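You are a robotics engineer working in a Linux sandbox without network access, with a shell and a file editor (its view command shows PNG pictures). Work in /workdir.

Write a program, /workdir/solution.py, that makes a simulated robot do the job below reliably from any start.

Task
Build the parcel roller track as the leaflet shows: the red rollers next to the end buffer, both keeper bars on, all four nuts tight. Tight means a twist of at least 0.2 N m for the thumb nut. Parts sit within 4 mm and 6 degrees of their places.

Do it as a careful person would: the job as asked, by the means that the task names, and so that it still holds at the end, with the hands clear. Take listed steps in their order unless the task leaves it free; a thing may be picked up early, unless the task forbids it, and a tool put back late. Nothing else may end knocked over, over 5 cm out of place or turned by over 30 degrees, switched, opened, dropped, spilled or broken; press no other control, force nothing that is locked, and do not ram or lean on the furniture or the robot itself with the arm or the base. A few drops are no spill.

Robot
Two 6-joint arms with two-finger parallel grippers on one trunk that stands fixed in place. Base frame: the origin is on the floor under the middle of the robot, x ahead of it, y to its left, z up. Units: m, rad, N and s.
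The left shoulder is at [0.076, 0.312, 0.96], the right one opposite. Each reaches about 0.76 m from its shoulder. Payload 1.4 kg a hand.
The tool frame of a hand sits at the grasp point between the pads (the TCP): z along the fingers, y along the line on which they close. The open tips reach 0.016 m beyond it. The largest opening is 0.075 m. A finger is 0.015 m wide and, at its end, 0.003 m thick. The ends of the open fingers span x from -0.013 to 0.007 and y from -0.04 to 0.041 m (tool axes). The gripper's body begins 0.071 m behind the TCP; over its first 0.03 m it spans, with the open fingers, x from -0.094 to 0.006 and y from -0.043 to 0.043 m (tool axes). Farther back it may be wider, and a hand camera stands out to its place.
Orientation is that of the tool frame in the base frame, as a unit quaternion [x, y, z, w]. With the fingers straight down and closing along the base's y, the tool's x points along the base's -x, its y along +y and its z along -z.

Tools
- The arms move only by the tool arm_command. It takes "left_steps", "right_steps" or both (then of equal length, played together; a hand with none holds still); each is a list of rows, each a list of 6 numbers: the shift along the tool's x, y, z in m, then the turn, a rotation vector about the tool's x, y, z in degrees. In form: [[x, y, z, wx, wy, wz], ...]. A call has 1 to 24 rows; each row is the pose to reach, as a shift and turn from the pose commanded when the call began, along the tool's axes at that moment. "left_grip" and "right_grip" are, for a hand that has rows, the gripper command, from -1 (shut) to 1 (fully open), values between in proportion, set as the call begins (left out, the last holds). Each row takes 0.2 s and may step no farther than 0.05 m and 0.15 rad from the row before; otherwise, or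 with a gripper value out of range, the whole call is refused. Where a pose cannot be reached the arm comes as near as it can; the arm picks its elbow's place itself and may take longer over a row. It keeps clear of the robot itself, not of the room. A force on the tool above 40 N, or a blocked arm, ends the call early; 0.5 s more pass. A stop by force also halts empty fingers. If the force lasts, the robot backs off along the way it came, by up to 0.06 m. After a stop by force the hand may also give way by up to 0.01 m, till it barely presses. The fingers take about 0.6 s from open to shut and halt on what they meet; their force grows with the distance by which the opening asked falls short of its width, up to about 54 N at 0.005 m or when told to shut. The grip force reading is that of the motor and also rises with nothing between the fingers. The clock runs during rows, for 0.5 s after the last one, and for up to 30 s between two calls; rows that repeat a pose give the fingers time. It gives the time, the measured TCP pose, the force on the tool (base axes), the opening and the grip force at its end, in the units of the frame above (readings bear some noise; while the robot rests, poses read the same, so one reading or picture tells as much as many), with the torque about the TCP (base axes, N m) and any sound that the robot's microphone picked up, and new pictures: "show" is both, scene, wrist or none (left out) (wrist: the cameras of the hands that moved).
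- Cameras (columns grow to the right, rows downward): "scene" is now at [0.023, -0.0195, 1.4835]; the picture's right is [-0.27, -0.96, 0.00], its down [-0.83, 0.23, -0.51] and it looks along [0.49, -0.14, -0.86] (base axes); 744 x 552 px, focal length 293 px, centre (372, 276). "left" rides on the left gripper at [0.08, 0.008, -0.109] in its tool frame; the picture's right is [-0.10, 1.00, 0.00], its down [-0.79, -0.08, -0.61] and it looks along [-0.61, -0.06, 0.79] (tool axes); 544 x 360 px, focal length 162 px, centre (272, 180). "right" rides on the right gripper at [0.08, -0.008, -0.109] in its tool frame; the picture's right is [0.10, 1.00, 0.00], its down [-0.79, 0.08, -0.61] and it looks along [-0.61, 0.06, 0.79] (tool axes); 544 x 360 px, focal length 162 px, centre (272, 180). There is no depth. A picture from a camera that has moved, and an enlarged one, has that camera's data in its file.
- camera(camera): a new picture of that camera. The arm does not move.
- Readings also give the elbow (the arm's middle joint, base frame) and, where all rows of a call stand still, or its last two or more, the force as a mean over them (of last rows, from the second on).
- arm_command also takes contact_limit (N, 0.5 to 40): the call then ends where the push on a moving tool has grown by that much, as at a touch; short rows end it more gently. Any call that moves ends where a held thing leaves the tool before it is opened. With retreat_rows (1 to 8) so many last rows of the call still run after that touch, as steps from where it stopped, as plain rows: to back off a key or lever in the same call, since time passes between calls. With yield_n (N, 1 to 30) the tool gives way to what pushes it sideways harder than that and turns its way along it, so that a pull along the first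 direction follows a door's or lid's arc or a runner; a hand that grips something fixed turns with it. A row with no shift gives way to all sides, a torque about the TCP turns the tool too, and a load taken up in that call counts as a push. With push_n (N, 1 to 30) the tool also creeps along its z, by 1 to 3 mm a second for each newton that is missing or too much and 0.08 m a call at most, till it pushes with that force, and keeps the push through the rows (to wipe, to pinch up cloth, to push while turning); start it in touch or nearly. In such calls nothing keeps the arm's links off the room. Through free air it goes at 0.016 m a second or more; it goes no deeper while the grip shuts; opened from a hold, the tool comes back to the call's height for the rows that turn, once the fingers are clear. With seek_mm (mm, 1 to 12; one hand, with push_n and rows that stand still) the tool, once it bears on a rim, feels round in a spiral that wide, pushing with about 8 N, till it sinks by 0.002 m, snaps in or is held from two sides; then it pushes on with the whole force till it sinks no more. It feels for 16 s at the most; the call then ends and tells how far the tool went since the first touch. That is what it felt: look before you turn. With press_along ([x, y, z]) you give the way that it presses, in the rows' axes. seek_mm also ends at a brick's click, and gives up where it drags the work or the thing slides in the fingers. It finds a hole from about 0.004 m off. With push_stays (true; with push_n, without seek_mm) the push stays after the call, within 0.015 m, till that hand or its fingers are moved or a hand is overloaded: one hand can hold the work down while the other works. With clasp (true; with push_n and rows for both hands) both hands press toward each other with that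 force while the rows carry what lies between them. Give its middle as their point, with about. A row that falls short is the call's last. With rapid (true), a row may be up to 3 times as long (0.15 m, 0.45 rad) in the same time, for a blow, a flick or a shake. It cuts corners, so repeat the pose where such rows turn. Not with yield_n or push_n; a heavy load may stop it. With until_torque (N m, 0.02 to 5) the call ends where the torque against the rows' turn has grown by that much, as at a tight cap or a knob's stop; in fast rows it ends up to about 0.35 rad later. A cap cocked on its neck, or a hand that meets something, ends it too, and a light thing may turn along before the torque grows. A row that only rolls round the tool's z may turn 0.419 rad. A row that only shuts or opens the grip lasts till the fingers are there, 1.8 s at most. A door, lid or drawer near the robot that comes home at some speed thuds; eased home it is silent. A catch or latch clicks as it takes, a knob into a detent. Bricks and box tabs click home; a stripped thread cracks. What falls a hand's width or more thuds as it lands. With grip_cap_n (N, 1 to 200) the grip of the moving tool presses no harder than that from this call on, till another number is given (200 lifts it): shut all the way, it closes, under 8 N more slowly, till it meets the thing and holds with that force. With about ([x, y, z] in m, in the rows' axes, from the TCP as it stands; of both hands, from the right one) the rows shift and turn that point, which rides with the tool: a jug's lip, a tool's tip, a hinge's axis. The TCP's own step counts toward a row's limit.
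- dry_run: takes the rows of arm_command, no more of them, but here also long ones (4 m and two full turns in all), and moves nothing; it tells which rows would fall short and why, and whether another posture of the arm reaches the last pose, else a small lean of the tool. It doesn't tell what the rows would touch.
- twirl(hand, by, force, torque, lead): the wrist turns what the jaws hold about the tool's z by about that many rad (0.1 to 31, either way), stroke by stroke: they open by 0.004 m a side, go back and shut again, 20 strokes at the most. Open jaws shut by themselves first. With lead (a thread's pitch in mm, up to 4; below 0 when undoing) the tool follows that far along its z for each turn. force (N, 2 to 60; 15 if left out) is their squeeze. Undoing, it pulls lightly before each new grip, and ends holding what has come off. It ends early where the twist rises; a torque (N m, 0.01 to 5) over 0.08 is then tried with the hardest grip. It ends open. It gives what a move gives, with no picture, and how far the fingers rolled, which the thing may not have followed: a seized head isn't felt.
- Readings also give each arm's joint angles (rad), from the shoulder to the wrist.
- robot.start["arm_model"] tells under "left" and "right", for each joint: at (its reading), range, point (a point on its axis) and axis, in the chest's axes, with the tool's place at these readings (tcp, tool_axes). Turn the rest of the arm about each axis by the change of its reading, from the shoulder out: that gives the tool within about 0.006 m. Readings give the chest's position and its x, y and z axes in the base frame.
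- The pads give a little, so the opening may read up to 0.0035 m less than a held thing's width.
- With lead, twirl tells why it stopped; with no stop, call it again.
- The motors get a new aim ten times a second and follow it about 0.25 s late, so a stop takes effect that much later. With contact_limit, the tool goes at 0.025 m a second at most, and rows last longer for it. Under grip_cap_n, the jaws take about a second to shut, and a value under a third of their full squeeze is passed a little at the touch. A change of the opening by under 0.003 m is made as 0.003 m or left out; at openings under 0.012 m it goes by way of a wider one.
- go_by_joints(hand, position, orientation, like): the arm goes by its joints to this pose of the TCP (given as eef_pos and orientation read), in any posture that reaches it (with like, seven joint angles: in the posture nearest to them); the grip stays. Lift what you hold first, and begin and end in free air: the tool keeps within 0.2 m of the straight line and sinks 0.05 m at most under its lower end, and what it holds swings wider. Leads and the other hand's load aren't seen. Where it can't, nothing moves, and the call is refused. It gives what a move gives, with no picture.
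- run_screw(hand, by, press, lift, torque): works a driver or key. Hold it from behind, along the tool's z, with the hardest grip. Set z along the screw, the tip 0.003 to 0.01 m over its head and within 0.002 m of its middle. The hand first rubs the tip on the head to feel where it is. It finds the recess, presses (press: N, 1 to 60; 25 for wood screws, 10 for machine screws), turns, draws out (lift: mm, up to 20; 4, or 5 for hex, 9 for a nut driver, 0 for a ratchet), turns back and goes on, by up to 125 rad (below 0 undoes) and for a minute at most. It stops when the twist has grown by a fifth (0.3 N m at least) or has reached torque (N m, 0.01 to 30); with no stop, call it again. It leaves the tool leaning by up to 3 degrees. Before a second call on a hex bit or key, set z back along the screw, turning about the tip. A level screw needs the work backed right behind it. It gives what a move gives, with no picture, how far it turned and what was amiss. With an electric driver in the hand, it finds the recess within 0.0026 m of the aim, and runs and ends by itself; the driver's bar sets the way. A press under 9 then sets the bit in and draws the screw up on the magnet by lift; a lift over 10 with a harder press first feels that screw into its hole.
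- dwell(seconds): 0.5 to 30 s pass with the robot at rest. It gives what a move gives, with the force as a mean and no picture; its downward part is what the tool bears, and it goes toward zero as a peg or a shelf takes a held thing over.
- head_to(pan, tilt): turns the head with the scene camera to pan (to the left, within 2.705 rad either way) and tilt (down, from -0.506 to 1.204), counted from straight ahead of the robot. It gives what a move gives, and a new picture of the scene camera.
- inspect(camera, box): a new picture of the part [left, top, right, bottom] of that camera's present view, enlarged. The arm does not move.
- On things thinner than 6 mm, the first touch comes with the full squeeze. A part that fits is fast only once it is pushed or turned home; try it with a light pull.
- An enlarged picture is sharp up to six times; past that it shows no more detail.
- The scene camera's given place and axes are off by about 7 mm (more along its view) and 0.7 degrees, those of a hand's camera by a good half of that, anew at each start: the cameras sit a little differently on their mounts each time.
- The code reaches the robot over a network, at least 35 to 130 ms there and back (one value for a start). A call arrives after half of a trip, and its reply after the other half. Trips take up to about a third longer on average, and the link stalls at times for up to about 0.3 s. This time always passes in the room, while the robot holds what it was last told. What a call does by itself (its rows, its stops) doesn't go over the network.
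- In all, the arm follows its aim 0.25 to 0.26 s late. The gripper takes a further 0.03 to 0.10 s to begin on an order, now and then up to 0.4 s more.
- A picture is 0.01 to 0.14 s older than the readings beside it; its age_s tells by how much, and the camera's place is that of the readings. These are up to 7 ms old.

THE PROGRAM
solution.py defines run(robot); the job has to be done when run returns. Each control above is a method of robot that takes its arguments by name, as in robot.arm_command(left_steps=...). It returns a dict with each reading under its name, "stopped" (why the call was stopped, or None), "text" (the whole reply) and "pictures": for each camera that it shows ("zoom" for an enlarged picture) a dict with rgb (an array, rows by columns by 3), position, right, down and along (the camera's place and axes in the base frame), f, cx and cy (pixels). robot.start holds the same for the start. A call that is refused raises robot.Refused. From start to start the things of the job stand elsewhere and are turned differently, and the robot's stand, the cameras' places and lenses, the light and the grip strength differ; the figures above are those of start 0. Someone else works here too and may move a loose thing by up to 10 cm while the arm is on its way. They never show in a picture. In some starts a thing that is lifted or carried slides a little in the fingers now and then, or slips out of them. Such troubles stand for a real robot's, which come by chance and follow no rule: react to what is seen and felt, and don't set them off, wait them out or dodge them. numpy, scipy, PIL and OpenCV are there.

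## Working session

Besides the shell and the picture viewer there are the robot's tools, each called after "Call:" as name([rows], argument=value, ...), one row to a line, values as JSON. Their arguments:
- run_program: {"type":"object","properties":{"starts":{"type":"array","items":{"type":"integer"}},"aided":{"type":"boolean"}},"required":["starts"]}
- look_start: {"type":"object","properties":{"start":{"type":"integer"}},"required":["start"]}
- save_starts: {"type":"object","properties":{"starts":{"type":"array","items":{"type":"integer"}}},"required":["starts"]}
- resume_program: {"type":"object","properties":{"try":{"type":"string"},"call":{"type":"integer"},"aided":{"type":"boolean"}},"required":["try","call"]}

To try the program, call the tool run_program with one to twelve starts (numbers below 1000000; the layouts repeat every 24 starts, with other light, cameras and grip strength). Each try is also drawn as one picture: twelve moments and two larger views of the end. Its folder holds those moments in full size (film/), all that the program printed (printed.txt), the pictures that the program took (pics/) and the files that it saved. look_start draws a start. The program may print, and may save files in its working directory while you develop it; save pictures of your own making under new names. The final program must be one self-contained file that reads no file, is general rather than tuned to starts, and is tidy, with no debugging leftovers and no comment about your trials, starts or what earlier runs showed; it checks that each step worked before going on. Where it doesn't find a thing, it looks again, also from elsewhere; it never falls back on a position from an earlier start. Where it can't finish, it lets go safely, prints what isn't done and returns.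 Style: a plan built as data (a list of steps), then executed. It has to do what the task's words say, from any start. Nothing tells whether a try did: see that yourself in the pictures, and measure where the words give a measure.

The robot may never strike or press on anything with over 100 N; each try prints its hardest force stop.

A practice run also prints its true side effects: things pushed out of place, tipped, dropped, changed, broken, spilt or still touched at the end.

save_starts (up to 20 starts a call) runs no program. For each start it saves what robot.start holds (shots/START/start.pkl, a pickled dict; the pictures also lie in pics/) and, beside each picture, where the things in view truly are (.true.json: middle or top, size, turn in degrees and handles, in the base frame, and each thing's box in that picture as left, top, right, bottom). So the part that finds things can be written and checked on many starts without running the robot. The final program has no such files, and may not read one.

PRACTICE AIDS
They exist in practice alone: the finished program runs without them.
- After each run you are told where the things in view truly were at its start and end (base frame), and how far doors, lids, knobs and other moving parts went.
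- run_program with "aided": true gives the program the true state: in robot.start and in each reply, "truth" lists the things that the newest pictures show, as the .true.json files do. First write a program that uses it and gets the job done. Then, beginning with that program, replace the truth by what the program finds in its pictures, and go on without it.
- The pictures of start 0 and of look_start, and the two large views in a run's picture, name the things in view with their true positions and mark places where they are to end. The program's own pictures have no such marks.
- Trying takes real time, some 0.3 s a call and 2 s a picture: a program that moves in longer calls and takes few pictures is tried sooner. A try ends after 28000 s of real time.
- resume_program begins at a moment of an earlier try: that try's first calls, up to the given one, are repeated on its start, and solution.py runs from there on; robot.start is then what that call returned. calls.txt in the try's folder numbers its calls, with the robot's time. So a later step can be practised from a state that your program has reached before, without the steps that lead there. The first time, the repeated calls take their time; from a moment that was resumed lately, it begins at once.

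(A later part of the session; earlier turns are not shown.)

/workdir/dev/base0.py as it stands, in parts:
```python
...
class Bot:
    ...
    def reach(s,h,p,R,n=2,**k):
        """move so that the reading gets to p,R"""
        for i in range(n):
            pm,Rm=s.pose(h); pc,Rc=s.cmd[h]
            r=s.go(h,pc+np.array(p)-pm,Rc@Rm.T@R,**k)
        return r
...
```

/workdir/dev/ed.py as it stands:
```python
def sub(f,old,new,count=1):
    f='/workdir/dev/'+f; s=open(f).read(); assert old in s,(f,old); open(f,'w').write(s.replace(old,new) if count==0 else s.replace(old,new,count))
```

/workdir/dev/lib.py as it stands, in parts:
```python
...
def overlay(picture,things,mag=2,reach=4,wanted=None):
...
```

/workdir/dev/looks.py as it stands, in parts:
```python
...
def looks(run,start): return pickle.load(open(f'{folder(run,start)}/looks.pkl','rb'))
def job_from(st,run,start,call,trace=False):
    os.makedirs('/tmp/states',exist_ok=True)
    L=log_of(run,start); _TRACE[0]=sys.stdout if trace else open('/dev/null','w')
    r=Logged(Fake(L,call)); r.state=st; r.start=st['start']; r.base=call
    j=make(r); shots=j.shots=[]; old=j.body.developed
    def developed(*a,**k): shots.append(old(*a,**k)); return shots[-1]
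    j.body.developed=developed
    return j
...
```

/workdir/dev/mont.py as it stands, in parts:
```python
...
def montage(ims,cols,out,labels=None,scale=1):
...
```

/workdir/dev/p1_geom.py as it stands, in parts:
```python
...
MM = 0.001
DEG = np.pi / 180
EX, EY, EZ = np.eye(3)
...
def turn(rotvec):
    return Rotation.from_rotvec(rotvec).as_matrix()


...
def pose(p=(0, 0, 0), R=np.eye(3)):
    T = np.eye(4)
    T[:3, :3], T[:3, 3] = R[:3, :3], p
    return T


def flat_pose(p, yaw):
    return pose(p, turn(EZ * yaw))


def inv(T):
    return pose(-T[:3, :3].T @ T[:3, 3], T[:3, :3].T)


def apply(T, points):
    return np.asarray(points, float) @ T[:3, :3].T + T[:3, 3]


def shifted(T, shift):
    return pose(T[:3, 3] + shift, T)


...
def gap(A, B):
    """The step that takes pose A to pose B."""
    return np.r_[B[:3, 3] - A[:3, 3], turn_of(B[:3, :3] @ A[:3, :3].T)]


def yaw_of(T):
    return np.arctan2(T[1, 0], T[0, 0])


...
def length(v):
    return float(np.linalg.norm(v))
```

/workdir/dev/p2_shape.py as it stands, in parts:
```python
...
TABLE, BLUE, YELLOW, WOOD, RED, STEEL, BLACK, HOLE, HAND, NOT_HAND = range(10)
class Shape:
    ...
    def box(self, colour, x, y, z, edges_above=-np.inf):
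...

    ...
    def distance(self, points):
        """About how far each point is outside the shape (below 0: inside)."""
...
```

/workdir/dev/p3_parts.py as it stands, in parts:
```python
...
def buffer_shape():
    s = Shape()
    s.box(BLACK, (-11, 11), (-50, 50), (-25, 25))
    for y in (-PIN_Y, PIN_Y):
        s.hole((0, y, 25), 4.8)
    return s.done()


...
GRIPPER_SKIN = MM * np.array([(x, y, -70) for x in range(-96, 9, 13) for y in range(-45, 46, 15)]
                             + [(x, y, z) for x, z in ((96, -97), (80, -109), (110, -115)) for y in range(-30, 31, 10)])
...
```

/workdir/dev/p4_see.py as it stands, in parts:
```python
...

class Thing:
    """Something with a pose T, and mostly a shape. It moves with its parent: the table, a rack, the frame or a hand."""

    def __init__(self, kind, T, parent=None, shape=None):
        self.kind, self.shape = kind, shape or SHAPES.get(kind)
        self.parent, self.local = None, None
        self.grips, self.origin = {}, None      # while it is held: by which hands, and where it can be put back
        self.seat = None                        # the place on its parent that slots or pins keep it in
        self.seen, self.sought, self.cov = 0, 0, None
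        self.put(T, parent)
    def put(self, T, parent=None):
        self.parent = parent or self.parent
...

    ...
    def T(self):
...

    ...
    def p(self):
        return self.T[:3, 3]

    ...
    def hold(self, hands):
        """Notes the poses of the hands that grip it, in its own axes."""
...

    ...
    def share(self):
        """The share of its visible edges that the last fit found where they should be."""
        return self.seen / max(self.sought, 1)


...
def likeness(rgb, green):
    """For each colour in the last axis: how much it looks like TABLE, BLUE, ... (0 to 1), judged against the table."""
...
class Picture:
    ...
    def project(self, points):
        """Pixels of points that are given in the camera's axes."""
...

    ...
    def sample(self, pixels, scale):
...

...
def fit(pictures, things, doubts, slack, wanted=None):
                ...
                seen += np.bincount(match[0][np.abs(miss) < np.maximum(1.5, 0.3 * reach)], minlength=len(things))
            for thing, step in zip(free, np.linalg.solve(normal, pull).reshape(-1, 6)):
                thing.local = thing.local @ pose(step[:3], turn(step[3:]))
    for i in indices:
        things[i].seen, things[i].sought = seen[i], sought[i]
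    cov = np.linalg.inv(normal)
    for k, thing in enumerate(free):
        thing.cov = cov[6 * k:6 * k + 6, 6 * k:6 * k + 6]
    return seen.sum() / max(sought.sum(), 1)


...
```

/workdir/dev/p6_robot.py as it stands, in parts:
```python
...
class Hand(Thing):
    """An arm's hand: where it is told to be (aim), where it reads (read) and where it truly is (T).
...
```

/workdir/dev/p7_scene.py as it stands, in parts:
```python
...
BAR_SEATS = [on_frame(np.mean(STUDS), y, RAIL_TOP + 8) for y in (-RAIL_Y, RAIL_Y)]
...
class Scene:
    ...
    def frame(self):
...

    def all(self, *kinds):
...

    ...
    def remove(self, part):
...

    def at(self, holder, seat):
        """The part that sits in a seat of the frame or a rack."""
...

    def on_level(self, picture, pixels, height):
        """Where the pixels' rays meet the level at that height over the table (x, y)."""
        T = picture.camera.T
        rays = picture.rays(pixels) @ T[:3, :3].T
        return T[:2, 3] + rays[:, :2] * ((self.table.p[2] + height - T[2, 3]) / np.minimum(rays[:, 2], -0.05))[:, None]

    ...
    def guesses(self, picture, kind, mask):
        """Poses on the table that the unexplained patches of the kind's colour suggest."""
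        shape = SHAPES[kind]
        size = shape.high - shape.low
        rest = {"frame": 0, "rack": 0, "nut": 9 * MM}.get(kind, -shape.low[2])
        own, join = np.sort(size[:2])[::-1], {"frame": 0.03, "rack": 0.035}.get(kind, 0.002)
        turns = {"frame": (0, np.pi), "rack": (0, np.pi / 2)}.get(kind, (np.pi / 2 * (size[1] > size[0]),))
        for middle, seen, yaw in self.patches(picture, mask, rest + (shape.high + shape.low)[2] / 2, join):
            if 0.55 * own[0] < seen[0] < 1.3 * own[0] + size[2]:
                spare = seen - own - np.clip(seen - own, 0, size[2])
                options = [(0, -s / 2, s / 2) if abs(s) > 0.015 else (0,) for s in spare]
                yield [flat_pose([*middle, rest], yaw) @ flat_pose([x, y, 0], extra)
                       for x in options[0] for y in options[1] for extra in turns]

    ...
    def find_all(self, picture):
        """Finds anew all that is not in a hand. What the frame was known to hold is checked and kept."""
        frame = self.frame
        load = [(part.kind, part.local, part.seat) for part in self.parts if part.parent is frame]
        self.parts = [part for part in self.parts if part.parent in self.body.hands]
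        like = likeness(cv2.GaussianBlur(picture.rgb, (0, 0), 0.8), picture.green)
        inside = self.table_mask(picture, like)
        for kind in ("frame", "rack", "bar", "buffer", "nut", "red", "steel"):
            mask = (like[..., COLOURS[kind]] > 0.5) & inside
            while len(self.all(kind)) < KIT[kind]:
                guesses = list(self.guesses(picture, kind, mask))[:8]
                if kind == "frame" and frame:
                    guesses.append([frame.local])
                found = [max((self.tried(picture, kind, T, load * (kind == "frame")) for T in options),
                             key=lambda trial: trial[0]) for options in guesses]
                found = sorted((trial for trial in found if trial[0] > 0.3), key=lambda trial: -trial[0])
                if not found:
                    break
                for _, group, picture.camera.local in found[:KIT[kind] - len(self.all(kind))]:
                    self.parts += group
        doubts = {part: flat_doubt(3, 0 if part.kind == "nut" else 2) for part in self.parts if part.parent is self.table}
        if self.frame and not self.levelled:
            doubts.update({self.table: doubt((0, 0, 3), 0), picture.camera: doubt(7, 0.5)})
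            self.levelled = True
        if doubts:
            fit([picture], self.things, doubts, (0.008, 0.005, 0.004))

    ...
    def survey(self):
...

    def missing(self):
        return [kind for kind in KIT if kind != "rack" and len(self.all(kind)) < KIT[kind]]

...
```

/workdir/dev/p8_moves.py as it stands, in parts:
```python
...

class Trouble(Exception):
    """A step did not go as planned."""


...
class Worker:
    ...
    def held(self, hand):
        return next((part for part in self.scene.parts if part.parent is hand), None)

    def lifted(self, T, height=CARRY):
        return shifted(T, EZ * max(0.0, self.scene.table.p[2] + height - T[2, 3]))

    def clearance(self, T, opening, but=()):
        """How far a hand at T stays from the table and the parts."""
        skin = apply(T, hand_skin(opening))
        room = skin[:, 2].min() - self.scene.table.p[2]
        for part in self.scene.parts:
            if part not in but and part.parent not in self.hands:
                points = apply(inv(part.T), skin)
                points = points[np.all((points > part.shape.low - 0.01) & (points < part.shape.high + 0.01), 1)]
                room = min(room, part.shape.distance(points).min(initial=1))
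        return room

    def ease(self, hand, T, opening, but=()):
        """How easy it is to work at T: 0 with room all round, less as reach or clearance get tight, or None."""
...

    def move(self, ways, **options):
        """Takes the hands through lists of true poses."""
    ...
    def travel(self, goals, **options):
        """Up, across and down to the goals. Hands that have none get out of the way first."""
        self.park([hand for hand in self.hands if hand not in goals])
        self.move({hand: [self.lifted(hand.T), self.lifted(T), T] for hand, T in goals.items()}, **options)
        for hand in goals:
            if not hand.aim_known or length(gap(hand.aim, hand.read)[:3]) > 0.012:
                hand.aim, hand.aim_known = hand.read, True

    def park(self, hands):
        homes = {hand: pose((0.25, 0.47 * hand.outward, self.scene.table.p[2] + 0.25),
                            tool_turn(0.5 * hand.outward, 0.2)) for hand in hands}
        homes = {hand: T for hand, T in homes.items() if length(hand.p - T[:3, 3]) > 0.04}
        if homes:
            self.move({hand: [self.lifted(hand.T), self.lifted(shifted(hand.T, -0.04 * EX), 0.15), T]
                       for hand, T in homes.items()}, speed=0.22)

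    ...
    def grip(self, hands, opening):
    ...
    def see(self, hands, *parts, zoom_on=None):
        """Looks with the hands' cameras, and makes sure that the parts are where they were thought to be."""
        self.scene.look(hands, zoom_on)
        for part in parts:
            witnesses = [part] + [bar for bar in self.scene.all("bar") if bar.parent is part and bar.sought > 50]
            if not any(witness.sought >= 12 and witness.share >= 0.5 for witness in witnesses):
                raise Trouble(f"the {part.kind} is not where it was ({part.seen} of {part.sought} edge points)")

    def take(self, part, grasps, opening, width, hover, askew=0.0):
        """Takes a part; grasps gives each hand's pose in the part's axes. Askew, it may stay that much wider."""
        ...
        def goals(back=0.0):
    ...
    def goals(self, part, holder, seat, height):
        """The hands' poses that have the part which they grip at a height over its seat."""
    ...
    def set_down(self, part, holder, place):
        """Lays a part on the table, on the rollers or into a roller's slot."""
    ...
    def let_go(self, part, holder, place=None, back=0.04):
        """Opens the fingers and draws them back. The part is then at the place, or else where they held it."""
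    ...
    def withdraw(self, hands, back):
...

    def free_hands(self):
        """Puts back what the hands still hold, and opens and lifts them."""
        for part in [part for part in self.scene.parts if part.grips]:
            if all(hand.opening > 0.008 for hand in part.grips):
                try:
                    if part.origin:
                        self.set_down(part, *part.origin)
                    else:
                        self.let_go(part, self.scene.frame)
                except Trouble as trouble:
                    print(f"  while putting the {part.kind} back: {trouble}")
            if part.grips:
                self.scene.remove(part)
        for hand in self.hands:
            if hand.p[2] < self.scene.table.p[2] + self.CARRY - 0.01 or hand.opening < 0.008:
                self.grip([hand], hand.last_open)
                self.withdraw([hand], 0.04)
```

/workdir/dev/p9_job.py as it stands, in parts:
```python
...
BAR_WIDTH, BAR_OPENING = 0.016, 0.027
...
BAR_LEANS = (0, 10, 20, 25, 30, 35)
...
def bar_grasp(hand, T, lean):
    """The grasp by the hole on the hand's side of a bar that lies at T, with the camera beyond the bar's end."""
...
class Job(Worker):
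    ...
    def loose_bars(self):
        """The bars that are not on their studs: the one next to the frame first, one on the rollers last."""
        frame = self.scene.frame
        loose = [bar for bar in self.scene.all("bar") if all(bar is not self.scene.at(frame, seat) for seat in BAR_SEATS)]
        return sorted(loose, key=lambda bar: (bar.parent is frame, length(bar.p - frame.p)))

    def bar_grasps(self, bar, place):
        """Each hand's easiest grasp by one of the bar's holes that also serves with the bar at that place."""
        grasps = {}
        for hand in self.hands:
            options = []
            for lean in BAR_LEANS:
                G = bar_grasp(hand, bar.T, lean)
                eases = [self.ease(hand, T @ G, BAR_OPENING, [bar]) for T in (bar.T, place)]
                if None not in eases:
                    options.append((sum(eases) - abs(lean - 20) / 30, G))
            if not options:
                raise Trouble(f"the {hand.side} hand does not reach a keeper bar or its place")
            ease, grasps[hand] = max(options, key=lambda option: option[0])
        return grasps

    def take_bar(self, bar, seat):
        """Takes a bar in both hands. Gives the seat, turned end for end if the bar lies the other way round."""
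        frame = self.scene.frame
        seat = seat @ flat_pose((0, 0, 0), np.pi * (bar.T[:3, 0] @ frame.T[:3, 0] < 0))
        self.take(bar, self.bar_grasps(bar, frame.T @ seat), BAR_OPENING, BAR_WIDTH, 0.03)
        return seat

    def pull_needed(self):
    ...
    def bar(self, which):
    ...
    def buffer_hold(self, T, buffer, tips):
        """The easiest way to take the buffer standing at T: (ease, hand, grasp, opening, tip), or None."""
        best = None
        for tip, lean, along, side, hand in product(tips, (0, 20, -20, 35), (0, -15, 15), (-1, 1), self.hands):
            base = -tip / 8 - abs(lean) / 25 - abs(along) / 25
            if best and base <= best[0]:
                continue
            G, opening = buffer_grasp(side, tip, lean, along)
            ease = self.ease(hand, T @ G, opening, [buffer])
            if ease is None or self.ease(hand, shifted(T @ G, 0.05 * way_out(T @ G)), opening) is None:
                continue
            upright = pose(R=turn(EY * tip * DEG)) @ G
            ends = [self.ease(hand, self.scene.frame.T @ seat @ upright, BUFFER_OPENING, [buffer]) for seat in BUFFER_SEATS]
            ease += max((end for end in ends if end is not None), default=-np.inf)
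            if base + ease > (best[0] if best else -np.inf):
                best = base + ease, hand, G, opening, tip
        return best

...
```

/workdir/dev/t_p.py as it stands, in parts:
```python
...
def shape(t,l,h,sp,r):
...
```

View /tmp/m.png

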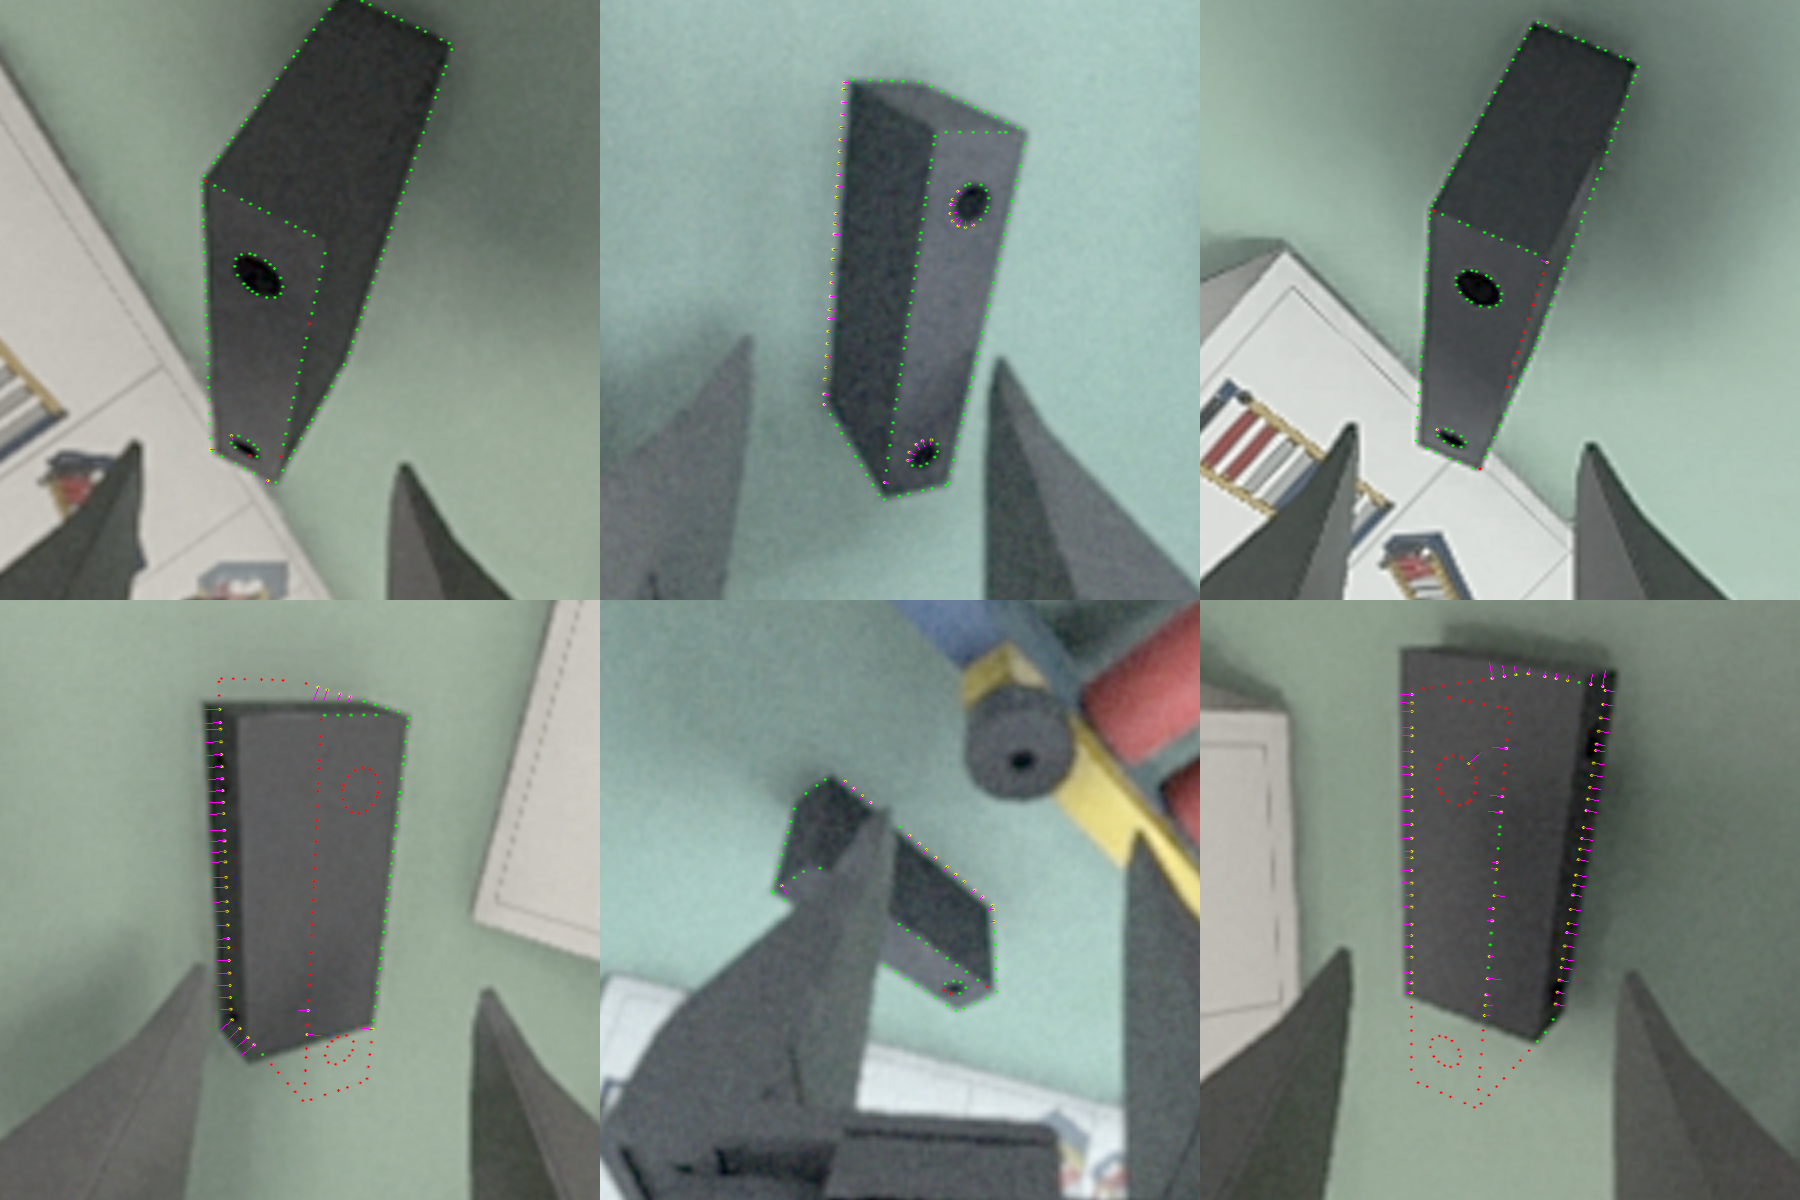

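```bash
cd /workdir/dev; export OMP_NUM_THREADS=1 OPENBLAS_NUM_THREADS=1; grep -n "survey\|TROUBLE\|take nut" ../runs/023_start3/trace.txt | cut -c1-420; cat > t_q.py <<'E'
from looks import *
ims=[]
for o in looks(23,3):
    if o['kind']!='survey' or o['call']>632: continue
    j=job_from(o['before'],23,3,o['call']); s=j.scene; old=s.tried
    def tried(p,kind,local,load,old=old):
        r=old(p,kind,local,load)
        if kind in('nut','buffer'): print('   ',kind,r[1][0].p,'%.2f'%r[0],r[1][0].seen,r[1][0].sought)
        return r
    s.tried=tried; print(o['call']); s.survey()
    ims.append(overlay(j.shots[-1],s.things,mag=1.25,wanted=s.things))
montage(ims[:4],2,'/tmp/m.png')
E
python3 t_q.py
```

```text
2:   2    1.2 survey missing [] frame(0.546 -0.107 0.740 -90) rack(0.572 0.218 0.740 94) rack(0.559 -0.479 0.740 96) bar(0.423 -0.080 0.748 92) bar(0.367 -0.104 0.748 88) buffer(0.695 -0.262 0.765 138) nut(0.348 -0.448 0.749 122) nut(0.374 -0.701 0.749 154) nut(0.393 -0.353 0.749 131) nut(0.424 0.244 0.749 31) | load 
112: 228  296.6 take nut(0.424 0.244 0.749 31) left tilt 10
134: 322  509.1 take nut(0.348 -0.447 0.749 122) right tilt 10
153: 409  704.0 TROUBLE the left hand reaches no nut
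155: 411  707.8 survey missing [] frame(0.495 -0.108 0.740 -90) rack(0.568 0.218 0.740 94) rack(0.556 -0.478 0.740 97) buffer(0.695 -0.262 0.765 138) nut(0.393 -0.353 0.749 131) nut(0.365 0.154 0.749 7) | load ste red ste ste ste ste red ste bar bar nut nut
156: 411  707.8 take nut(0.365 0.154 0.749 7) left tilt 35
176: 514  939.2 take nut(0.393 -0.353 0.749 131) right tilt 10
179: 519  948.4 TROUBLE a move was stopped in row 3 (right hand): the force on the tool passed its limit at 40 N (the readings are from after the stop); the commanded pose is now the measured one
181: 523  953.8 survey missing [] frame(0.495 -0.108 0.740 -90) rack(0.569 0.218 0.740 94) rack(0.556 -0.478 0.740 97) buffer(0.695 -0.262 0.765 138) nut(0.393 -0.353 0.749 131) | load ste red ste ste ste ste red ste bar bar nut nut nut
182: 523  953.8 take nut(0.393 -0.353 0.749 131) right tilt 10
208: 627 1198.5 TROUBLE the buffer is not where it was (97 of 209 edge points)
211: 630 1201.5 TROUBLE the table is not where it was (0 of 0 edge points)
212: 632 1205.7 survey missing [] frame(0.495 -0.108 0.740 -90) rack(0.569 0.218 0.740 94) rack(0.556 -0.478 0.740 97) buffer(0.983 0.353 0.765 -157) | load ste red ste ste ste ste red ste bar bar nut nut nut nut
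213: 632 1205.7 TROUBLE no hand reaches the end buffer
215: 633 1205.7 survey missing [] frame(0.495 -0.108 0.740 -90) rack(0.569 0.218 0.740 94) rack(0.555 -0.478 0.740 97) buffer(0.982 0.353 0.765 -157) | load ste red ste ste ste ste red ste bar bar nut nut nut nut
216: 633 1205.7 TROUBLE no hand reaches the end buffer
218: 634 1205.7 survey missing [] frame(0.495 -0.108 0.740 -90) rack(0.569 0.218 0.740 94) rack(0.555 -0.478 0.740 97) buffer(0.983 0.353 0.765 -158) | load ste red ste ste ste ste red ste bar bar nut nut nut nut
219: 634 1205.7 TROUBLE no hand reaches the end buffer
221: 635 1205.7 survey missing [] frame(0.495 -0.108 0.740 -90) rack(0.569 0.218 0.740 94) rack(0.555 -0.478 0.740 97) buffer(0.983 0.353 0.765 -158) | load ste red ste ste ste ste red ste bar bar nut nut nut nut
222: 635 1205.7 TROUBLE no hand reaches the end buffer
0
    buffer [ 0.695  -0.2623  0.765 ] 0.89 73 76
    buffer [0.9777 0.3507 0.765 ] 0.35 30 68
    buffer [0.9843 0.3532 0.765 ] 0.38 32 68
    buffer [0.9765 0.3503 0.765 ] 0.34 29 67
    buffer [1.0557 0.3754 0.765 ] 0.24 25 64
    buffer [1.0545 0.3898 0.765 ] 0.17 20 65
    buffer [1.0524 0.3713 0.765 ] 0.21 23 66
    buffer [ 0.8527 -0.023   0.765 ] 0.02 7 73
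    buffer [ 0.8353 -0.008   0.765 ] 0.01 5 75
    buffer [ 0.8649 -0.0328  0.765 ] 0.02 7 72
    buffer [ 0.845  -0.1133  0.765 ] 0.06 17 75
    buffer [ 0.851  -0.0986  0.765 ] 0.03 10 76
    buffer [ 0.8386 -0.1258  0.765 ] 0.04 11 76
    nut [ 0.3481 -0.4471  0.749 ] 0.90 43 43
    nut [ 0.3928 -0.3531  0.749 ] 0.89 43 43
    nut [0.3655 0.1536 0.749 ] 0.84 43 43
    nut [0.4241 0.244  0.749 ] 0.90 41 41
    nut [ 0.8689 -0.0147  0.749 ] 0.47 13 23
    nut [0.9607 0.0572 0.749 ] 0.82 19 21
    nut [ 0.3821 -0.6919  0.749 ] 0.11 3 13
    nut [ 0.3748 -0.7007  0.749 ] 0.90 4 4
    nut [ 0.3835 -0.6848  0.749 ] 0.03 2 22
    nut [ 0.968  -0.0607  0.749 ] 0.20 7 19
410
    buffer [ 0.6952 -0.262   0.7648] 0.90 83 86
    buffer [0.9754 0.3499 0.7648] 0.38 32 67
    buffer [0.9826 0.3527 0.7648] 0.37 30 68
    buffer [0.9743 0.3493 0.7648] 0.38 37 76
    buffer [1.0525 0.375  0.7648] 0.24 25 65
    buffer [1.0527 0.3845 0.7648] 0.17 19 65
    buffer [1.0503 0.3621 0.7648] 0.17 18 65
    buffer [ 0.8521 -0.023   0.7648] 0.02 7 73
    buffer [ 0.8343 -0.0079  0.7648] 0.01 5 75
    buffer [ 0.8644 -0.0326  0.7648] 0.02 7 72
    buffer [ 0.8442 -0.1126  0.7648] 0.05 14 75
    buffer [ 0.8503 -0.0982  0.7648] 0.03 12 75
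    buffer [ 0.8383 -0.1264  0.7648] 0.04 13 75
    nut [ 0.393  -0.3533  0.7488] 0.89 43 43
    nut [0.3655 0.154  0.7488] 0.85 42 42
    nut [ 0.8685 -0.014   0.7488] 0.37 11 24
    nut [0.9594 0.0575 0.7488] 0.78 18 21
    nut [ 0.9674 -0.0605  0.7488] 0.23 8 19
    nut [ 0.8635 -0.1584  0.7488] 0.40 13 22
522
    buffer [ 0.6953 -0.2619  0.7648] 0.91 84 86
    buffer [0.9765 0.3503 0.7648] 0.36 30 67
    buffer [0.9828 0.3529 0.7648] 0.40 33 68
    buffer [0.9751 0.3496 0.7648] 0.34 29 67
    buffer [1.0521 0.3744 0.7648] 0.24 25 65
    buffer [1.049  0.3922 0.7648] 0.14 17 67
    buffer [1.0537 0.3642 0.7648] 0.20 22 66
    buffer [ 0.8511 -0.022   0.7648] 0.02 7 73
    buffer [ 0.8345 -0.0076  0.7648] 0.01 5 74
    buffer [ 0.864  -0.0331  0.7648] 0.03 9 72
    buffer [ 0.8444 -0.1129  0.7648] 0.06 17 76
    buffer [ 0.8505 -0.0987  0.7648] 0.03 11 76
    buffer [ 0.8385 -0.1251  0.7648] 0.06 16 76
    nut [ 0.393  -0.3533  0.7488] 0.89 43 43
    nut [ 0.8683 -0.014   0.7488] 0.39 12 25
    nut [0.9594 0.0574 0.7488] 0.78 18 21
    nut [ 0.9654 -0.0607  0.7488] 0.23 8 19
    nut [ 0.8637 -0.1583  0.7488] 0.44 14 22
631
    buffer [0.9757 0.3499 0.7648] 0.36 30 67
    buffer [0.9828 0.3529 0.7648] 0.40 33 68
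    buffer [0.9743 0.3492 0.7648] 0.35 30 67
    buffer [ 0.3705 -0.6501  0.7648] 0.02 3 69
    buffer [1.0527 0.3748 0.7648] 0.24 24 65
    buffer [1.0527 0.3845 0.7648] 0.18 19 65
    buffer [1.0505 0.3704 0.7648] 0.18 18 65
    buffer [ 0.8523 -0.0238  0.7648] 0.02 8 74
    buffer [ 0.8354 -0.0082  0.7648] 0.01 5 75
    buffer [ 0.8647 -0.0342  0.7648] 0.02 7 72
    buffer [ 0.8443 -0.1127  0.7648] 0.05 16 76
    buffer [ 0.85   -0.0979  0.7648] 0.03 11 75
    buffer [ 0.838  -0.1259  0.7648] 0.06 18 76
632
    buffer [0.976  0.35   0.7648] 0.37 31 67
    buffer [0.9827 0.3527 0.7648] 0.40 32 67
    buffer [0.9749 0.3494 0.7648] 0.33 28 67
    buffer [ 0.3684 -0.6543  0.7648] 0.05 6 64
    buffer [1.0529 0.375  0.7648] 0.25 26 65
    buffer [1.0528 0.3844 0.7648] 0.17 18 65
    buffer [1.0504 0.3724 0.7648] 0.23 23 66
    buffer [ 0.8529 -0.0244  0.7648] 0.02 8 74
    buffer [ 0.8354 -0.0083  0.7648] 0.01 5 75
    buffer [ 0.8634 -0.0333  0.7648] 0.02 8 71
    buffer [ 0.844  -0.1123  0.7648] 0.05 15 75
    buffer [ 0.8503 -0.0983  0.7648] 0.03 12 75
    buffer [ 0.8377 -0.1265  0.7648] 0.06 18 75
```

View /tmp/m.png

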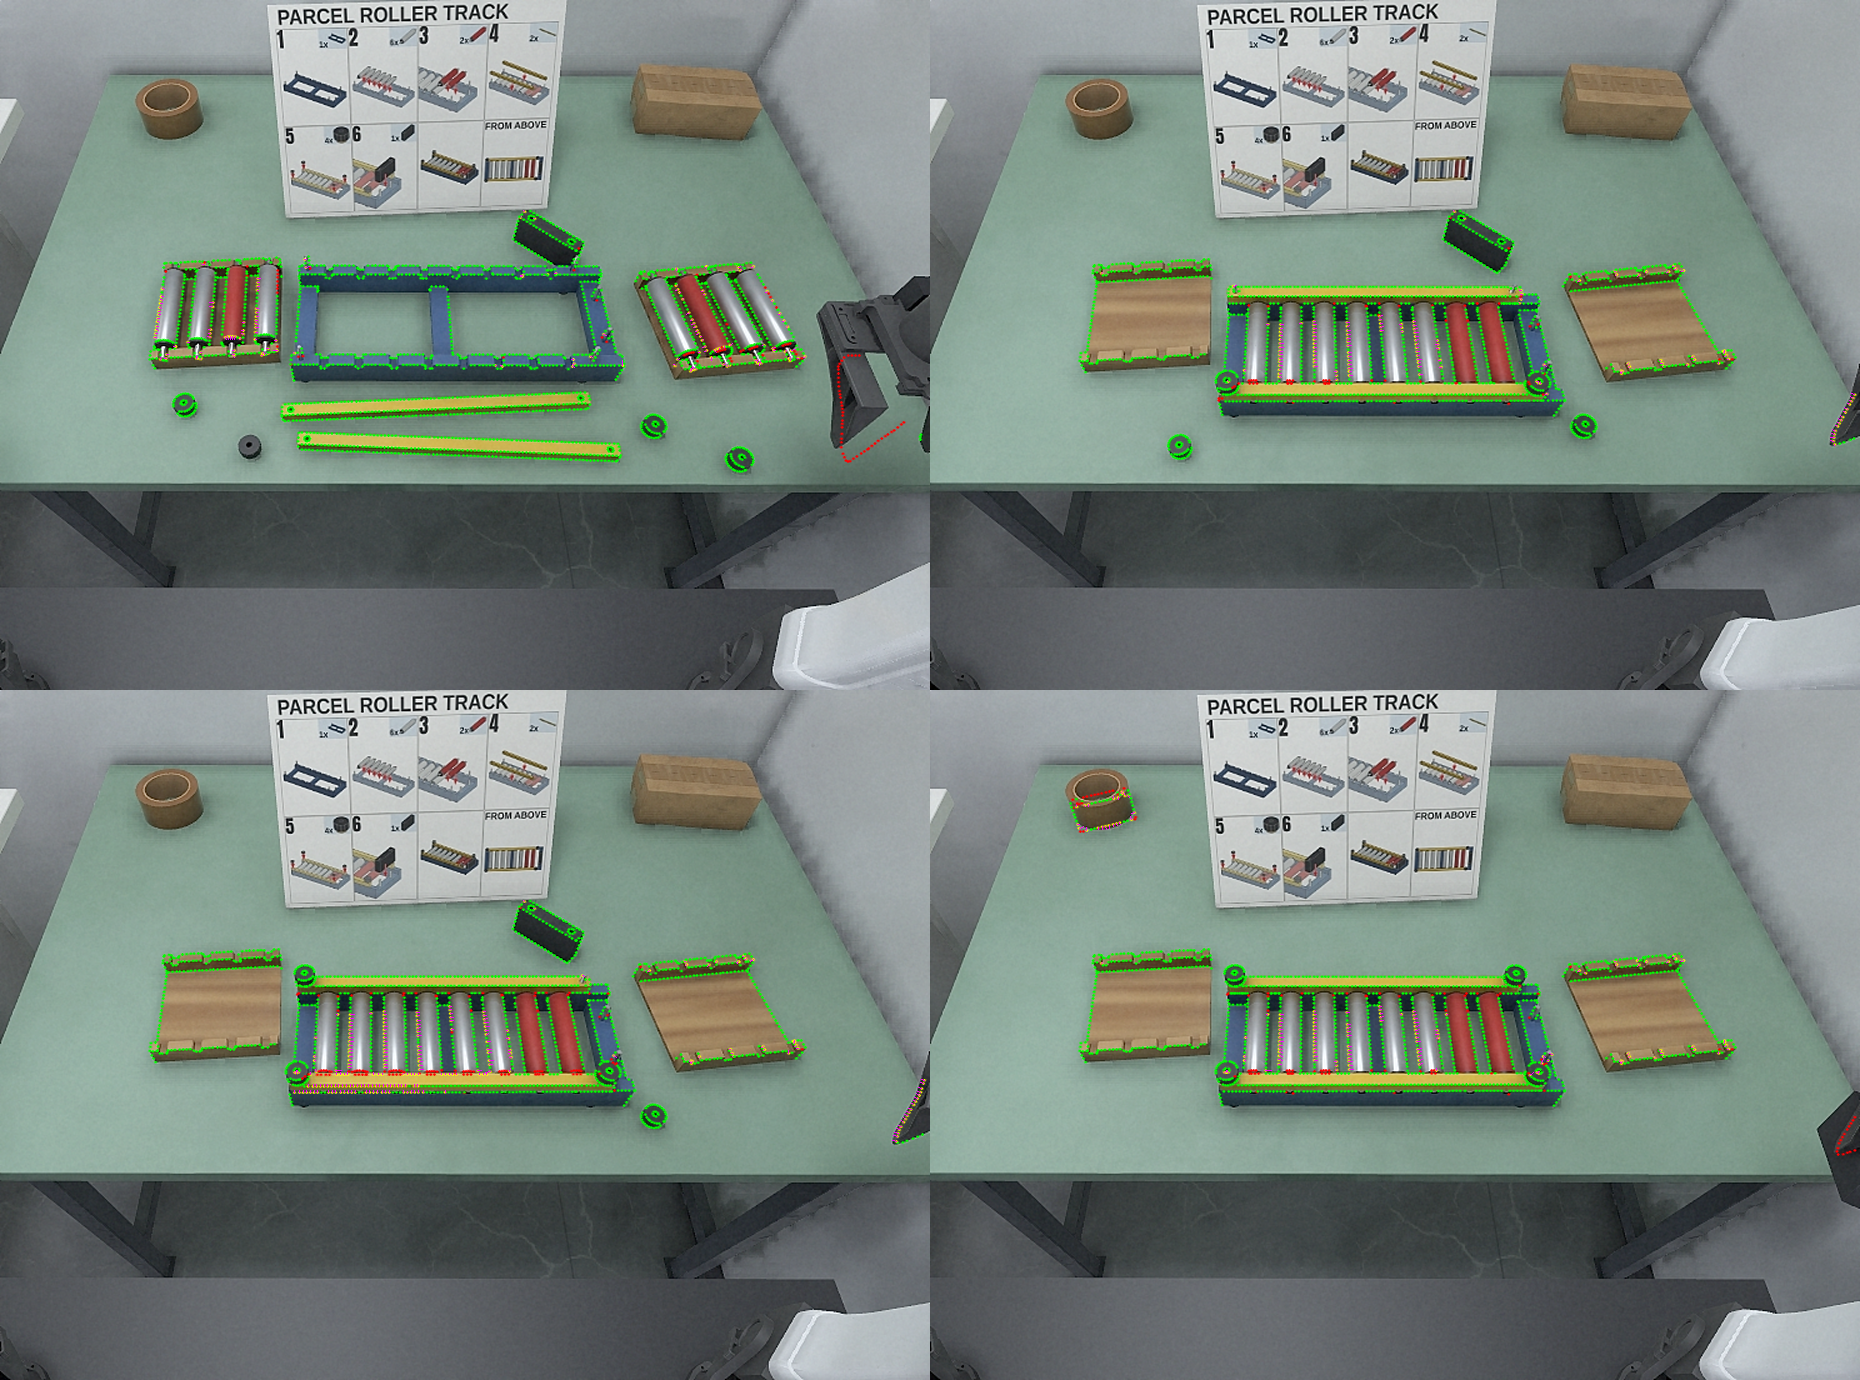

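```bash
cd /workdir/dev; export OMP_NUM_THREADS=1 OPENBLAS_NUM_THREADS=1; cat > /tmp/e.py <<'E'
from ed import sub
# shares
sub('p4_see.py',"        return self.seen / max(self.sought, 1)","        return self.seen / max(self.sought, FEW)")
sub('p4_see.py',"    return seen.sum() / max(sought.sum(), 1)","    return seen.sum() / max(sought.sum(), FEW)")
sub('p4_see.py',"class Thing:\n","FEW = 20        # edge points: fewer prove little\n\n\nclass Thing:\n")
sub('p3_parts.py',"s.box(BLACK, (-11, 11), (-50, 50), (-25, 25))","s.box(BLACK, (-10.7, 10.7), (-50, 50), (-25, 25))")
# survey
sub('p7_scene.py',"            if 0.55 * own[0] < seen[0] < 1.3 * own[0] + size[2]:",
"""            within_reach = any(length(middle - hand.chain.base[:2]) < 0.78 for hand in self.body.hands)
            if within_reach and 0.55 * own[0] < seen[0] < 1.3 * own[0] + size[2]:""")
sub('p7_scene.py',"if trial[0] > 0.3), key","if trial[0] > 0.4), key")
sub('p7_scene.py','''    def missing(self):''','''    def bare_spots(self, radius):
        """The points of the table (x, y) round which a new picture shows nothing but table, that far."""
        picture, step = self.body.picture("scene", self.eye, self.box), 0.005
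        grid = np.stack(np.meshgrid(np.arange(0.2, 0.8, step), np.arange(-0.6, 0.6, step), self.table.p[2]), -1)[:, :, 0]
        pixels = picture.project(apply(inv(self.eye.T), grid))
        bare = likeness(picture.sample(pixels, 2), picture.green)[..., TABLE] > 0.4
        bare &= np.all((pixels > 0) & (pixels < picture.size), -1)
        room = step * cv2.distanceTransform(np.pad(bare, 1).astype(np.uint8), cv2.DIST_L2, 5)[1:-1, 1:-1]
        return grid[::4, ::4, :2][room[::4, ::4] > radius]

    def missing(self):''')
# moves
sub('p8_moves.py','''        return next((part for part in self.scene.parts if part.parent is hand), None)

    def lifted(self, T, height=CARRY):
        return shifted(T, EZ * max(0.0, self.scene.table.p[2] + height - T[2, 3]))
''','''        return next((part for part in self.scene.parts if hand in part.grips), None)

    def lifted(self, T, height=CARRY):
        return shifted(T, EZ * max(0.0, self.scene.table.p[2] + height - T[2, 3]))

    def aloft(self, hand, T):
        """T raised until the hand and its load pass over all the parts."""
        part = self.held(hand)
        hang = T[2, 3] - apply(T @ inv(part.grips[hand]), part.shape.points)[:, 2].min() if part else 0
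        return self.lifted(T, max(self.CARRY, self.CARRY - 0.023 + hang))
''')
sub('p8_moves.py','''        room = skin[:, 2].min() - self.scene.table.p[2]
        for part in self.scene.parts:
            if part not in but and part.parent not in self.hands:
                points = apply(inv(part.T), skin)
                points = points[np.all((points > part.shape.low - 0.01) & (points < part.shape.high + 0.01), 1)]
                room = min(room, part.shape.distance(points).min(initial=1))
''','''        berth = np.r_[np.zeros(len(skin) - len(GRIPPER_SKIN)), np.full(len(GRIPPER_SKIN), 6 * MM)]
        room = (skin[:, 2] - berth).min() - self.scene.table.p[2]
        for part in self.scene.parts:
            if part not in but and not part.grips:
                points = apply(inv(part.T), skin)
                near = np.all((points > part.shape.low - 0.012) & (points < part.shape.high + 0.012), 1)
                room = min(room, (part.shape.distance(points[near]) - berth[near]).min(initial=1))
''')
sub('p8_moves.py',"{hand: [self.lifted(hand.T), self.lifted(T), T] for hand, T in goals.items()}","{hand: [self.aloft(hand, hand.T), self.aloft(hand, T), T] for hand, T in goals.items()}")
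sub('p8_moves.py',"if length(hand.p - T[:3, 3]) > 0.04}","if length(gap(hand.T, T) * (1, 1, 1, 0.1, 0.1, 0.1)) > 0.04}")
sub('p8_moves.py','''            if not any(witness.sought >= 12 and witness.share >= 0.5 for witness in witnesses):
''','''            if any(hand.opening < EMPTY for hand in part.grips):
                raise Trouble(f"the {part.kind} has slipped out of the fingers")
            if part.shape and max(witness.share for witness in witnesses) < (0.35 if part.grips else 0.5):
''')
sub('p8_moves.py',"class Trouble(Exception):","EMPTY = 0.008       # an opening that none of the parts leaves\n\n\nclass Trouble(Exception):")
s=open('p8_moves.py').read(); i=s.index('    def free_hands')
open('p8_moves.py','w').write(s[:i]+'''    def free_place(self, part):
        """The nearest bare place on the table where the hands can stand the part that they hold."""
        table, radius = self.scene.table, length(part.shape.high[:2])
        spots = sorted(self.scene.bare_spots(radius + 0.02), key=lambda spot: length(spot - part.p[:2]))
        for spot, quarter in product(spots, (0, 1, -1, 2)):
            place = flat_pose([*spot, -part.shape.low[2]], yaw_of(part.T) + quarter * np.pi / 2)
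            eases = [self.ease(hand, T, hand.last_open) for hand, T in self.goals(part, table, place, 0.0).items()]
            if None not in eases and min(eases) > -0.5:
                return place
        raise Trouble(f"there is no free place for the {part.kind}")

    def put_back(self, part):
        """Lays a part where it came from, or on a free place if that is out of reach."""
        holder, place = part.origin
        if any(hand.room(T) < 0.006 for hand, T in self.goals(part, holder, place, 0.028).items()):
            holder, place = self.scene.table, self.free_place(part)
        self.set_down(part, holder, place)

    def lower_to_touch(self, hands):
        for hand in hands:
            lowest = self.scene.table.p[2] + 0.02
            self.body.move({hand: [shifted(hand.read, EZ * min(0.0, lowest - hand.p[2]))]}, contact_limit=8)

    def free_hands(self):
        """Puts down what the hands still hold, and opens and lifts them."""
        for part in [part for part in self.scene.parts if part.grips]:
            holding = [hand for hand in part.grips if hand.opening > EMPTY]
            try:
                if len(holding) == len(part.grips):
                    self.put_back(part) if part.origin else self.let_go(part, self.scene.frame)
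            except Trouble as trouble:
                print(f"  while putting the {part.kind} down: {trouble}")
            if part.grips:
                self.lower_to_touch([hand for hand in part.grips if hand.opening > EMPTY])
                self.grip(list(part.grips), holding[0].last_open if holding else Hand.WIDEST / 2)
                self.scene.remove(part)
        for hand in self.hands:
            if hand.p[2] < self.scene.table.p[2] + self.CARRY - 0.01 or hand.opening < EMPTY:
                self.grip([hand], hand.last_open)
                self.withdraw([hand], 0.04)
''')
# bars
sub('p9_job.py','''    def bar_grasps(self, bar, place):
        """Each hand's easiest grasp by one of the bar's holes that also serves with the bar at that place."""
        grasps = {}
        for hand in self.hands:
            options = []
            for lean in BAR_LEANS:
                G = bar_grasp(hand, bar.T, lean)
                eases = [self.ease(hand, T @ G, BAR_OPENING, [bar]) for T in (bar.T, place)]
                if None not in eases:
                    options.append((sum(eases) - abs(lean - 20) / 30, G))
            if not options:
                raise Trouble(f"the {hand.side} hand does not reach a keeper bar or its place")
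            ease, grasps[hand] = max(options, key=lambda option: option[0])
        return grasps
''','''    def bar_hold(self, bar, place, tip):
        """The easiest hold by a bar's holes, with the hands tipped about its length, that also serves at the place.

        Gives (ease, the tip as a pose, grasps, opening), or None.
        """
        roll = pose(R=turn(EX * tip * DEG))
        opening = BAR_OPENING + BAR_WIDTH * abs(np.sin(tip * DEG))
        total, grasps = -abs(tip) / 4, {}
        for hand in self.hands:
            options = []
            for lean in BAR_LEANS:
                G = bar_grasp(hand, bar.T, lean)
                eases = [self.ease(hand, bar.T @ roll @ G, opening, [bar]), self.ease(hand, place @ G, BAR_OPENING, [bar])]
                if None not in eases:
                    options.append((sum(eases) - abs(lean - 20) / 30, roll @ G))
            if not options:
                return None
            ease, grasps[hand] = max(options, key=lambda option: option[0])
            total += ease
        return total, roll, grasps, opening
''')
sub('p9_job.py','''        self.take(bar, self.bar_grasps(bar, frame.T @ seat), BAR_OPENING, BAR_WIDTH, 0.03)
        return seat
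''','''        tips = (0,) if self.scene.on_studs(bar) else (0, 8, -8, 16, -16, 24, -24)
        holds = [hold for tip in tips if (hold := self.bar_hold(bar, frame.T @ seat, tip))]
        if not holds:
            raise Trouble("the hands do not reach a keeper bar or its place")
        _, roll, grasps, opening = max(holds, key=lambda hold: hold[0])
        self.take(bar, grasps, opening, BAR_WIDTH, 0.03, askew=opening - BAR_OPENING)
        bar.put(bar.T @ roll)       # the pads turn it square to themselves
        bar.hold(self.hands)
        for hand in self.hands:
            hand.last_open = BAR_OPENING
        return seat
''')
sub('p9_job.py','''        loose = [bar for bar in self.scene.all("bar") if all(bar is not self.scene.at(frame, seat) for seat in BAR_SEATS)]
''','''        loose = [bar for bar in self.scene.all("bar") if not self.scene.on_studs(bar)]
''')
sub('p7_scene.py','''    def on_level(self''','''    def on_studs(self, bar):
        return any(bar is self.at(self.frame, seat) for seat in BAR_SEATS)

    def on_level(self''')
sub('p9_job.py',"product(tips, (0, 20, -20, 35), (0, -15, 15), (-1, 1), self.hands):\n            base = -tip / 8 - abs(lean) / 25","product(tips, (0, 10, -10, 20, -20), (0, -15, 15), (-1, 1), self.hands):\n            base = -tip / 8 - abs(lean) / 12")
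E
PYTHONPATH=. python3 /tmp/e.py; cat t_plan.py; cat t_m.py; cat t_k.py | head -40; cat dry.py
```

```text
from lib import *
exec(open('x0.py').read())
import time,sys
class Dry(Job):
    def carry_roller(s,hand,roller,holder,seat,move):
        G=move[1]; e=Rotation.from_matrix((roller.T@G)[:3,:3]@DOWN).as_euler('ZXY')/DEG; T=holder.T@move[2]@G; e2=Rotation.from_matrix(T[:3,:3]@DOWN).as_euler('ZXY')/DEG
        print('    off %.0f'%(G[1,3]*1e3),np.round(e),np.round(e2),'room %.3f %.3f'%(hand.room(roller.T@G),hand.room(T)),'clear %.1f %.1f'%(1e3*s.clearance(roller.T@G,.039,[roller]),1e3*s.clearance(T,.039,[roller])))
        roller.put(holder.T@seat,holder)
for s in map(int,sys.argv[1:]):
    L=loads(7,s); j=Dry(type('R',(),{'start':L['start']}))
    for h in j.hands: h.note(L['log'][1]['reply'])
    shot=L['log'][2]['reply']['pictures']['zoom']; sc=j.scene
    sc.find_all(Picture(shot,Thing('camera',told_pose(shot)),table_colour(shot['rgb']))); print('start',s,sc.missing())
    t=time.time()
    j.roller('steel',5); j.gather_reds()
    for k in (3,4,2,1,0): j.roller('steel',k)
    for k in (6,7): j.roller('red',k)
    print(time.time()-t)
from rp import *
def dense(j,T,opening,but=()):
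    out=[]
    for part in j.scene.parts:
        if part in but or length(part.p-T[:3,3])>0.35: continue
        P=apply(inv(T)@part.T,part.shape.edges(apply(inv(part.T),T[:3,3]))[0])
        d=min(FINGERS[s].distance(P-EY*s*opening/2).min() for s in FINGERS); g=SHAPES['hand'].distance(P).min()
        out.append((round(min(d,g)*1e3,1),part.kind,'finger' if d<g else 'body'))
    return min(out)
if __name__=='__main__':
    j=at(23,3,514); h=j.hands[1]; nut=[n for n in j.scene.all('nut') if n.parent is j.scene.table][0]
    for lean in (10,):
      for yaw in range(-120,121,15):
        T=nut_grasp(nut.p,yaw*DEG,lean); print(lean,yaw,'room %.3f'%h.room(T),'clear %.1f'%(j.clearance(T,NUT_OPENING,[nut])*1e3),dense(j,T,NUT_OPENING,[nut]))
    j=at(23,3,519); h=j.hands[1]; print(h.p, j.clearance(h.T,0.04), dense(j,h.T,0.04), j.clearance(shifted(h.T,-0.004*EZ),0.04), dense(j,shifted(h.T,-0.004*EZ),0.04))
    print('--- 11'); j=at(23,11,187); bar=j.loose_bars()[0]; f=j.scene.frame
    for b in j.loose_bars(): print(b.p,b.parent.kind)
    seat=j.bar_seats()[0]; seat = seat @ flat_pose((0, 0, 0), np.pi * (bar.T[:3, 0] @ f.T[:3, 0] < 0))
    for h in j.hands:
        for lean in BAR_LEANS:
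            G=bar_grasp(h,bar.T,lean); print(h.side,lean,[('%.3f'%h.room(T@G),'%.1f'%(j.clearance(T@G,BAR_OPENING,[bar])*1e3),dense(j,T@G,BAR_OPENING,[bar])) for T in (bar.T,f.T@seat)])
    print('--- 5'); j=at(23,5,202); bar=j.loose_bars()[0]; f=j.scene.frame; print(f.p,bar.p)
    seat=j.bar_seats()[1]; seat = seat @ flat_pose((0, 0, 0), np.pi * (bar.T[:3, 0] @ f.T[:3, 0] < 0))
    for h in j.hands:
        for lean in BAR_LEANS:
            G=bar_grasp(h,bar.T,lean); print(h.side,lean,[('%.3f'%h.room(T@G),'%.1f'%(j.clearance(T@G,BAR_OPENING,[bar])*1e3),dense(j,T@G,BAR_OPENING,[bar])) for T in (bar.T,f.T@seat)])
from lib import *
W=pickle.load(open('worlds.pkl','rb'))
def built(s):
    j=Job(type('R',(),{'start':loads(7,s)['start']})); sc=j.scene; sc.table.local=W[s][0]; sc.outline=W[s][2]
    for k,T in W[s][1]:
        if k in('frame','rack','buffer'): sc.parts.append(Thing(k,T,sc.table))
    f=sc.frame; pull=j.pull_needed(); f.put(shifted(f.T,-pull*EX))
    for k,seats in (('steel',ROLLER_SEATS),('bar',BAR_SEATS),('nut',NUT_SEATS)):
        for seat in seats: sc.add(f,k,seat,seat)
    return j,pull
def grasp(T,side,tip,lean,along,swing,opening):
    away=np.sign(T[0,0]); R=turn(EZ*swing*DEG)@tool_turn(side*np.pi/2,lean*DEG,side*tip*DEG)
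    R=turn(EZ*np.pi*(away<0))@R
    return R,away
if __name__=='__main__':
  for s in range(12):
    j,pull=built(s); b=j.scene.all('buffer')[0]; txt=''
    T=b.T@flat_pose((0,0,0),np.pi*(b.T[0,0]<0))
    for h in j.hands:
        res=[]
        for side in (-1,1):
          for leans,alongs,swings in (((0,),(0,),(0,)),((-20,0,20,35),(-15,0,15),(0,)),((-20,0,20,35),(-15,0,15),(-15,0,15))):
            best=None
            for tip in range(0,70,3):
                for lean in leans:
                    for along in alongs:
                      for sw in swings:
                        R=turn(EZ*sw*DEG)@turn(-EY*tip*DEG)@tool_turn(side*np.pi/2,lean*DEG)
                        G=pose(np.array([0,along,8])*MM,R)
                        if h.room(T@G)>0.012: best=best or (tip,lean,along,sw)
                if best: break
            res.append(best)
        if any(res): txt+='\n     '+h.side+' '+str(res)
    print(s,'pull %.0f'%(pull*1e3),b.p[:2],'%.0f'%(yaw_of(T)/DEG),txt)
import os,pickle
G={}; exec(open('/workdir/solution.py').read(),G)
class R:
    start=pickle.load(open('/workdir/runs/007_start0/log.pkl','rb'))['start']
    class Refused(Exception): pass
    def __getattr__(s,n): raise SystemExit('first call '+n)
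os.chdir('/tmp'); G['run'](R())
```

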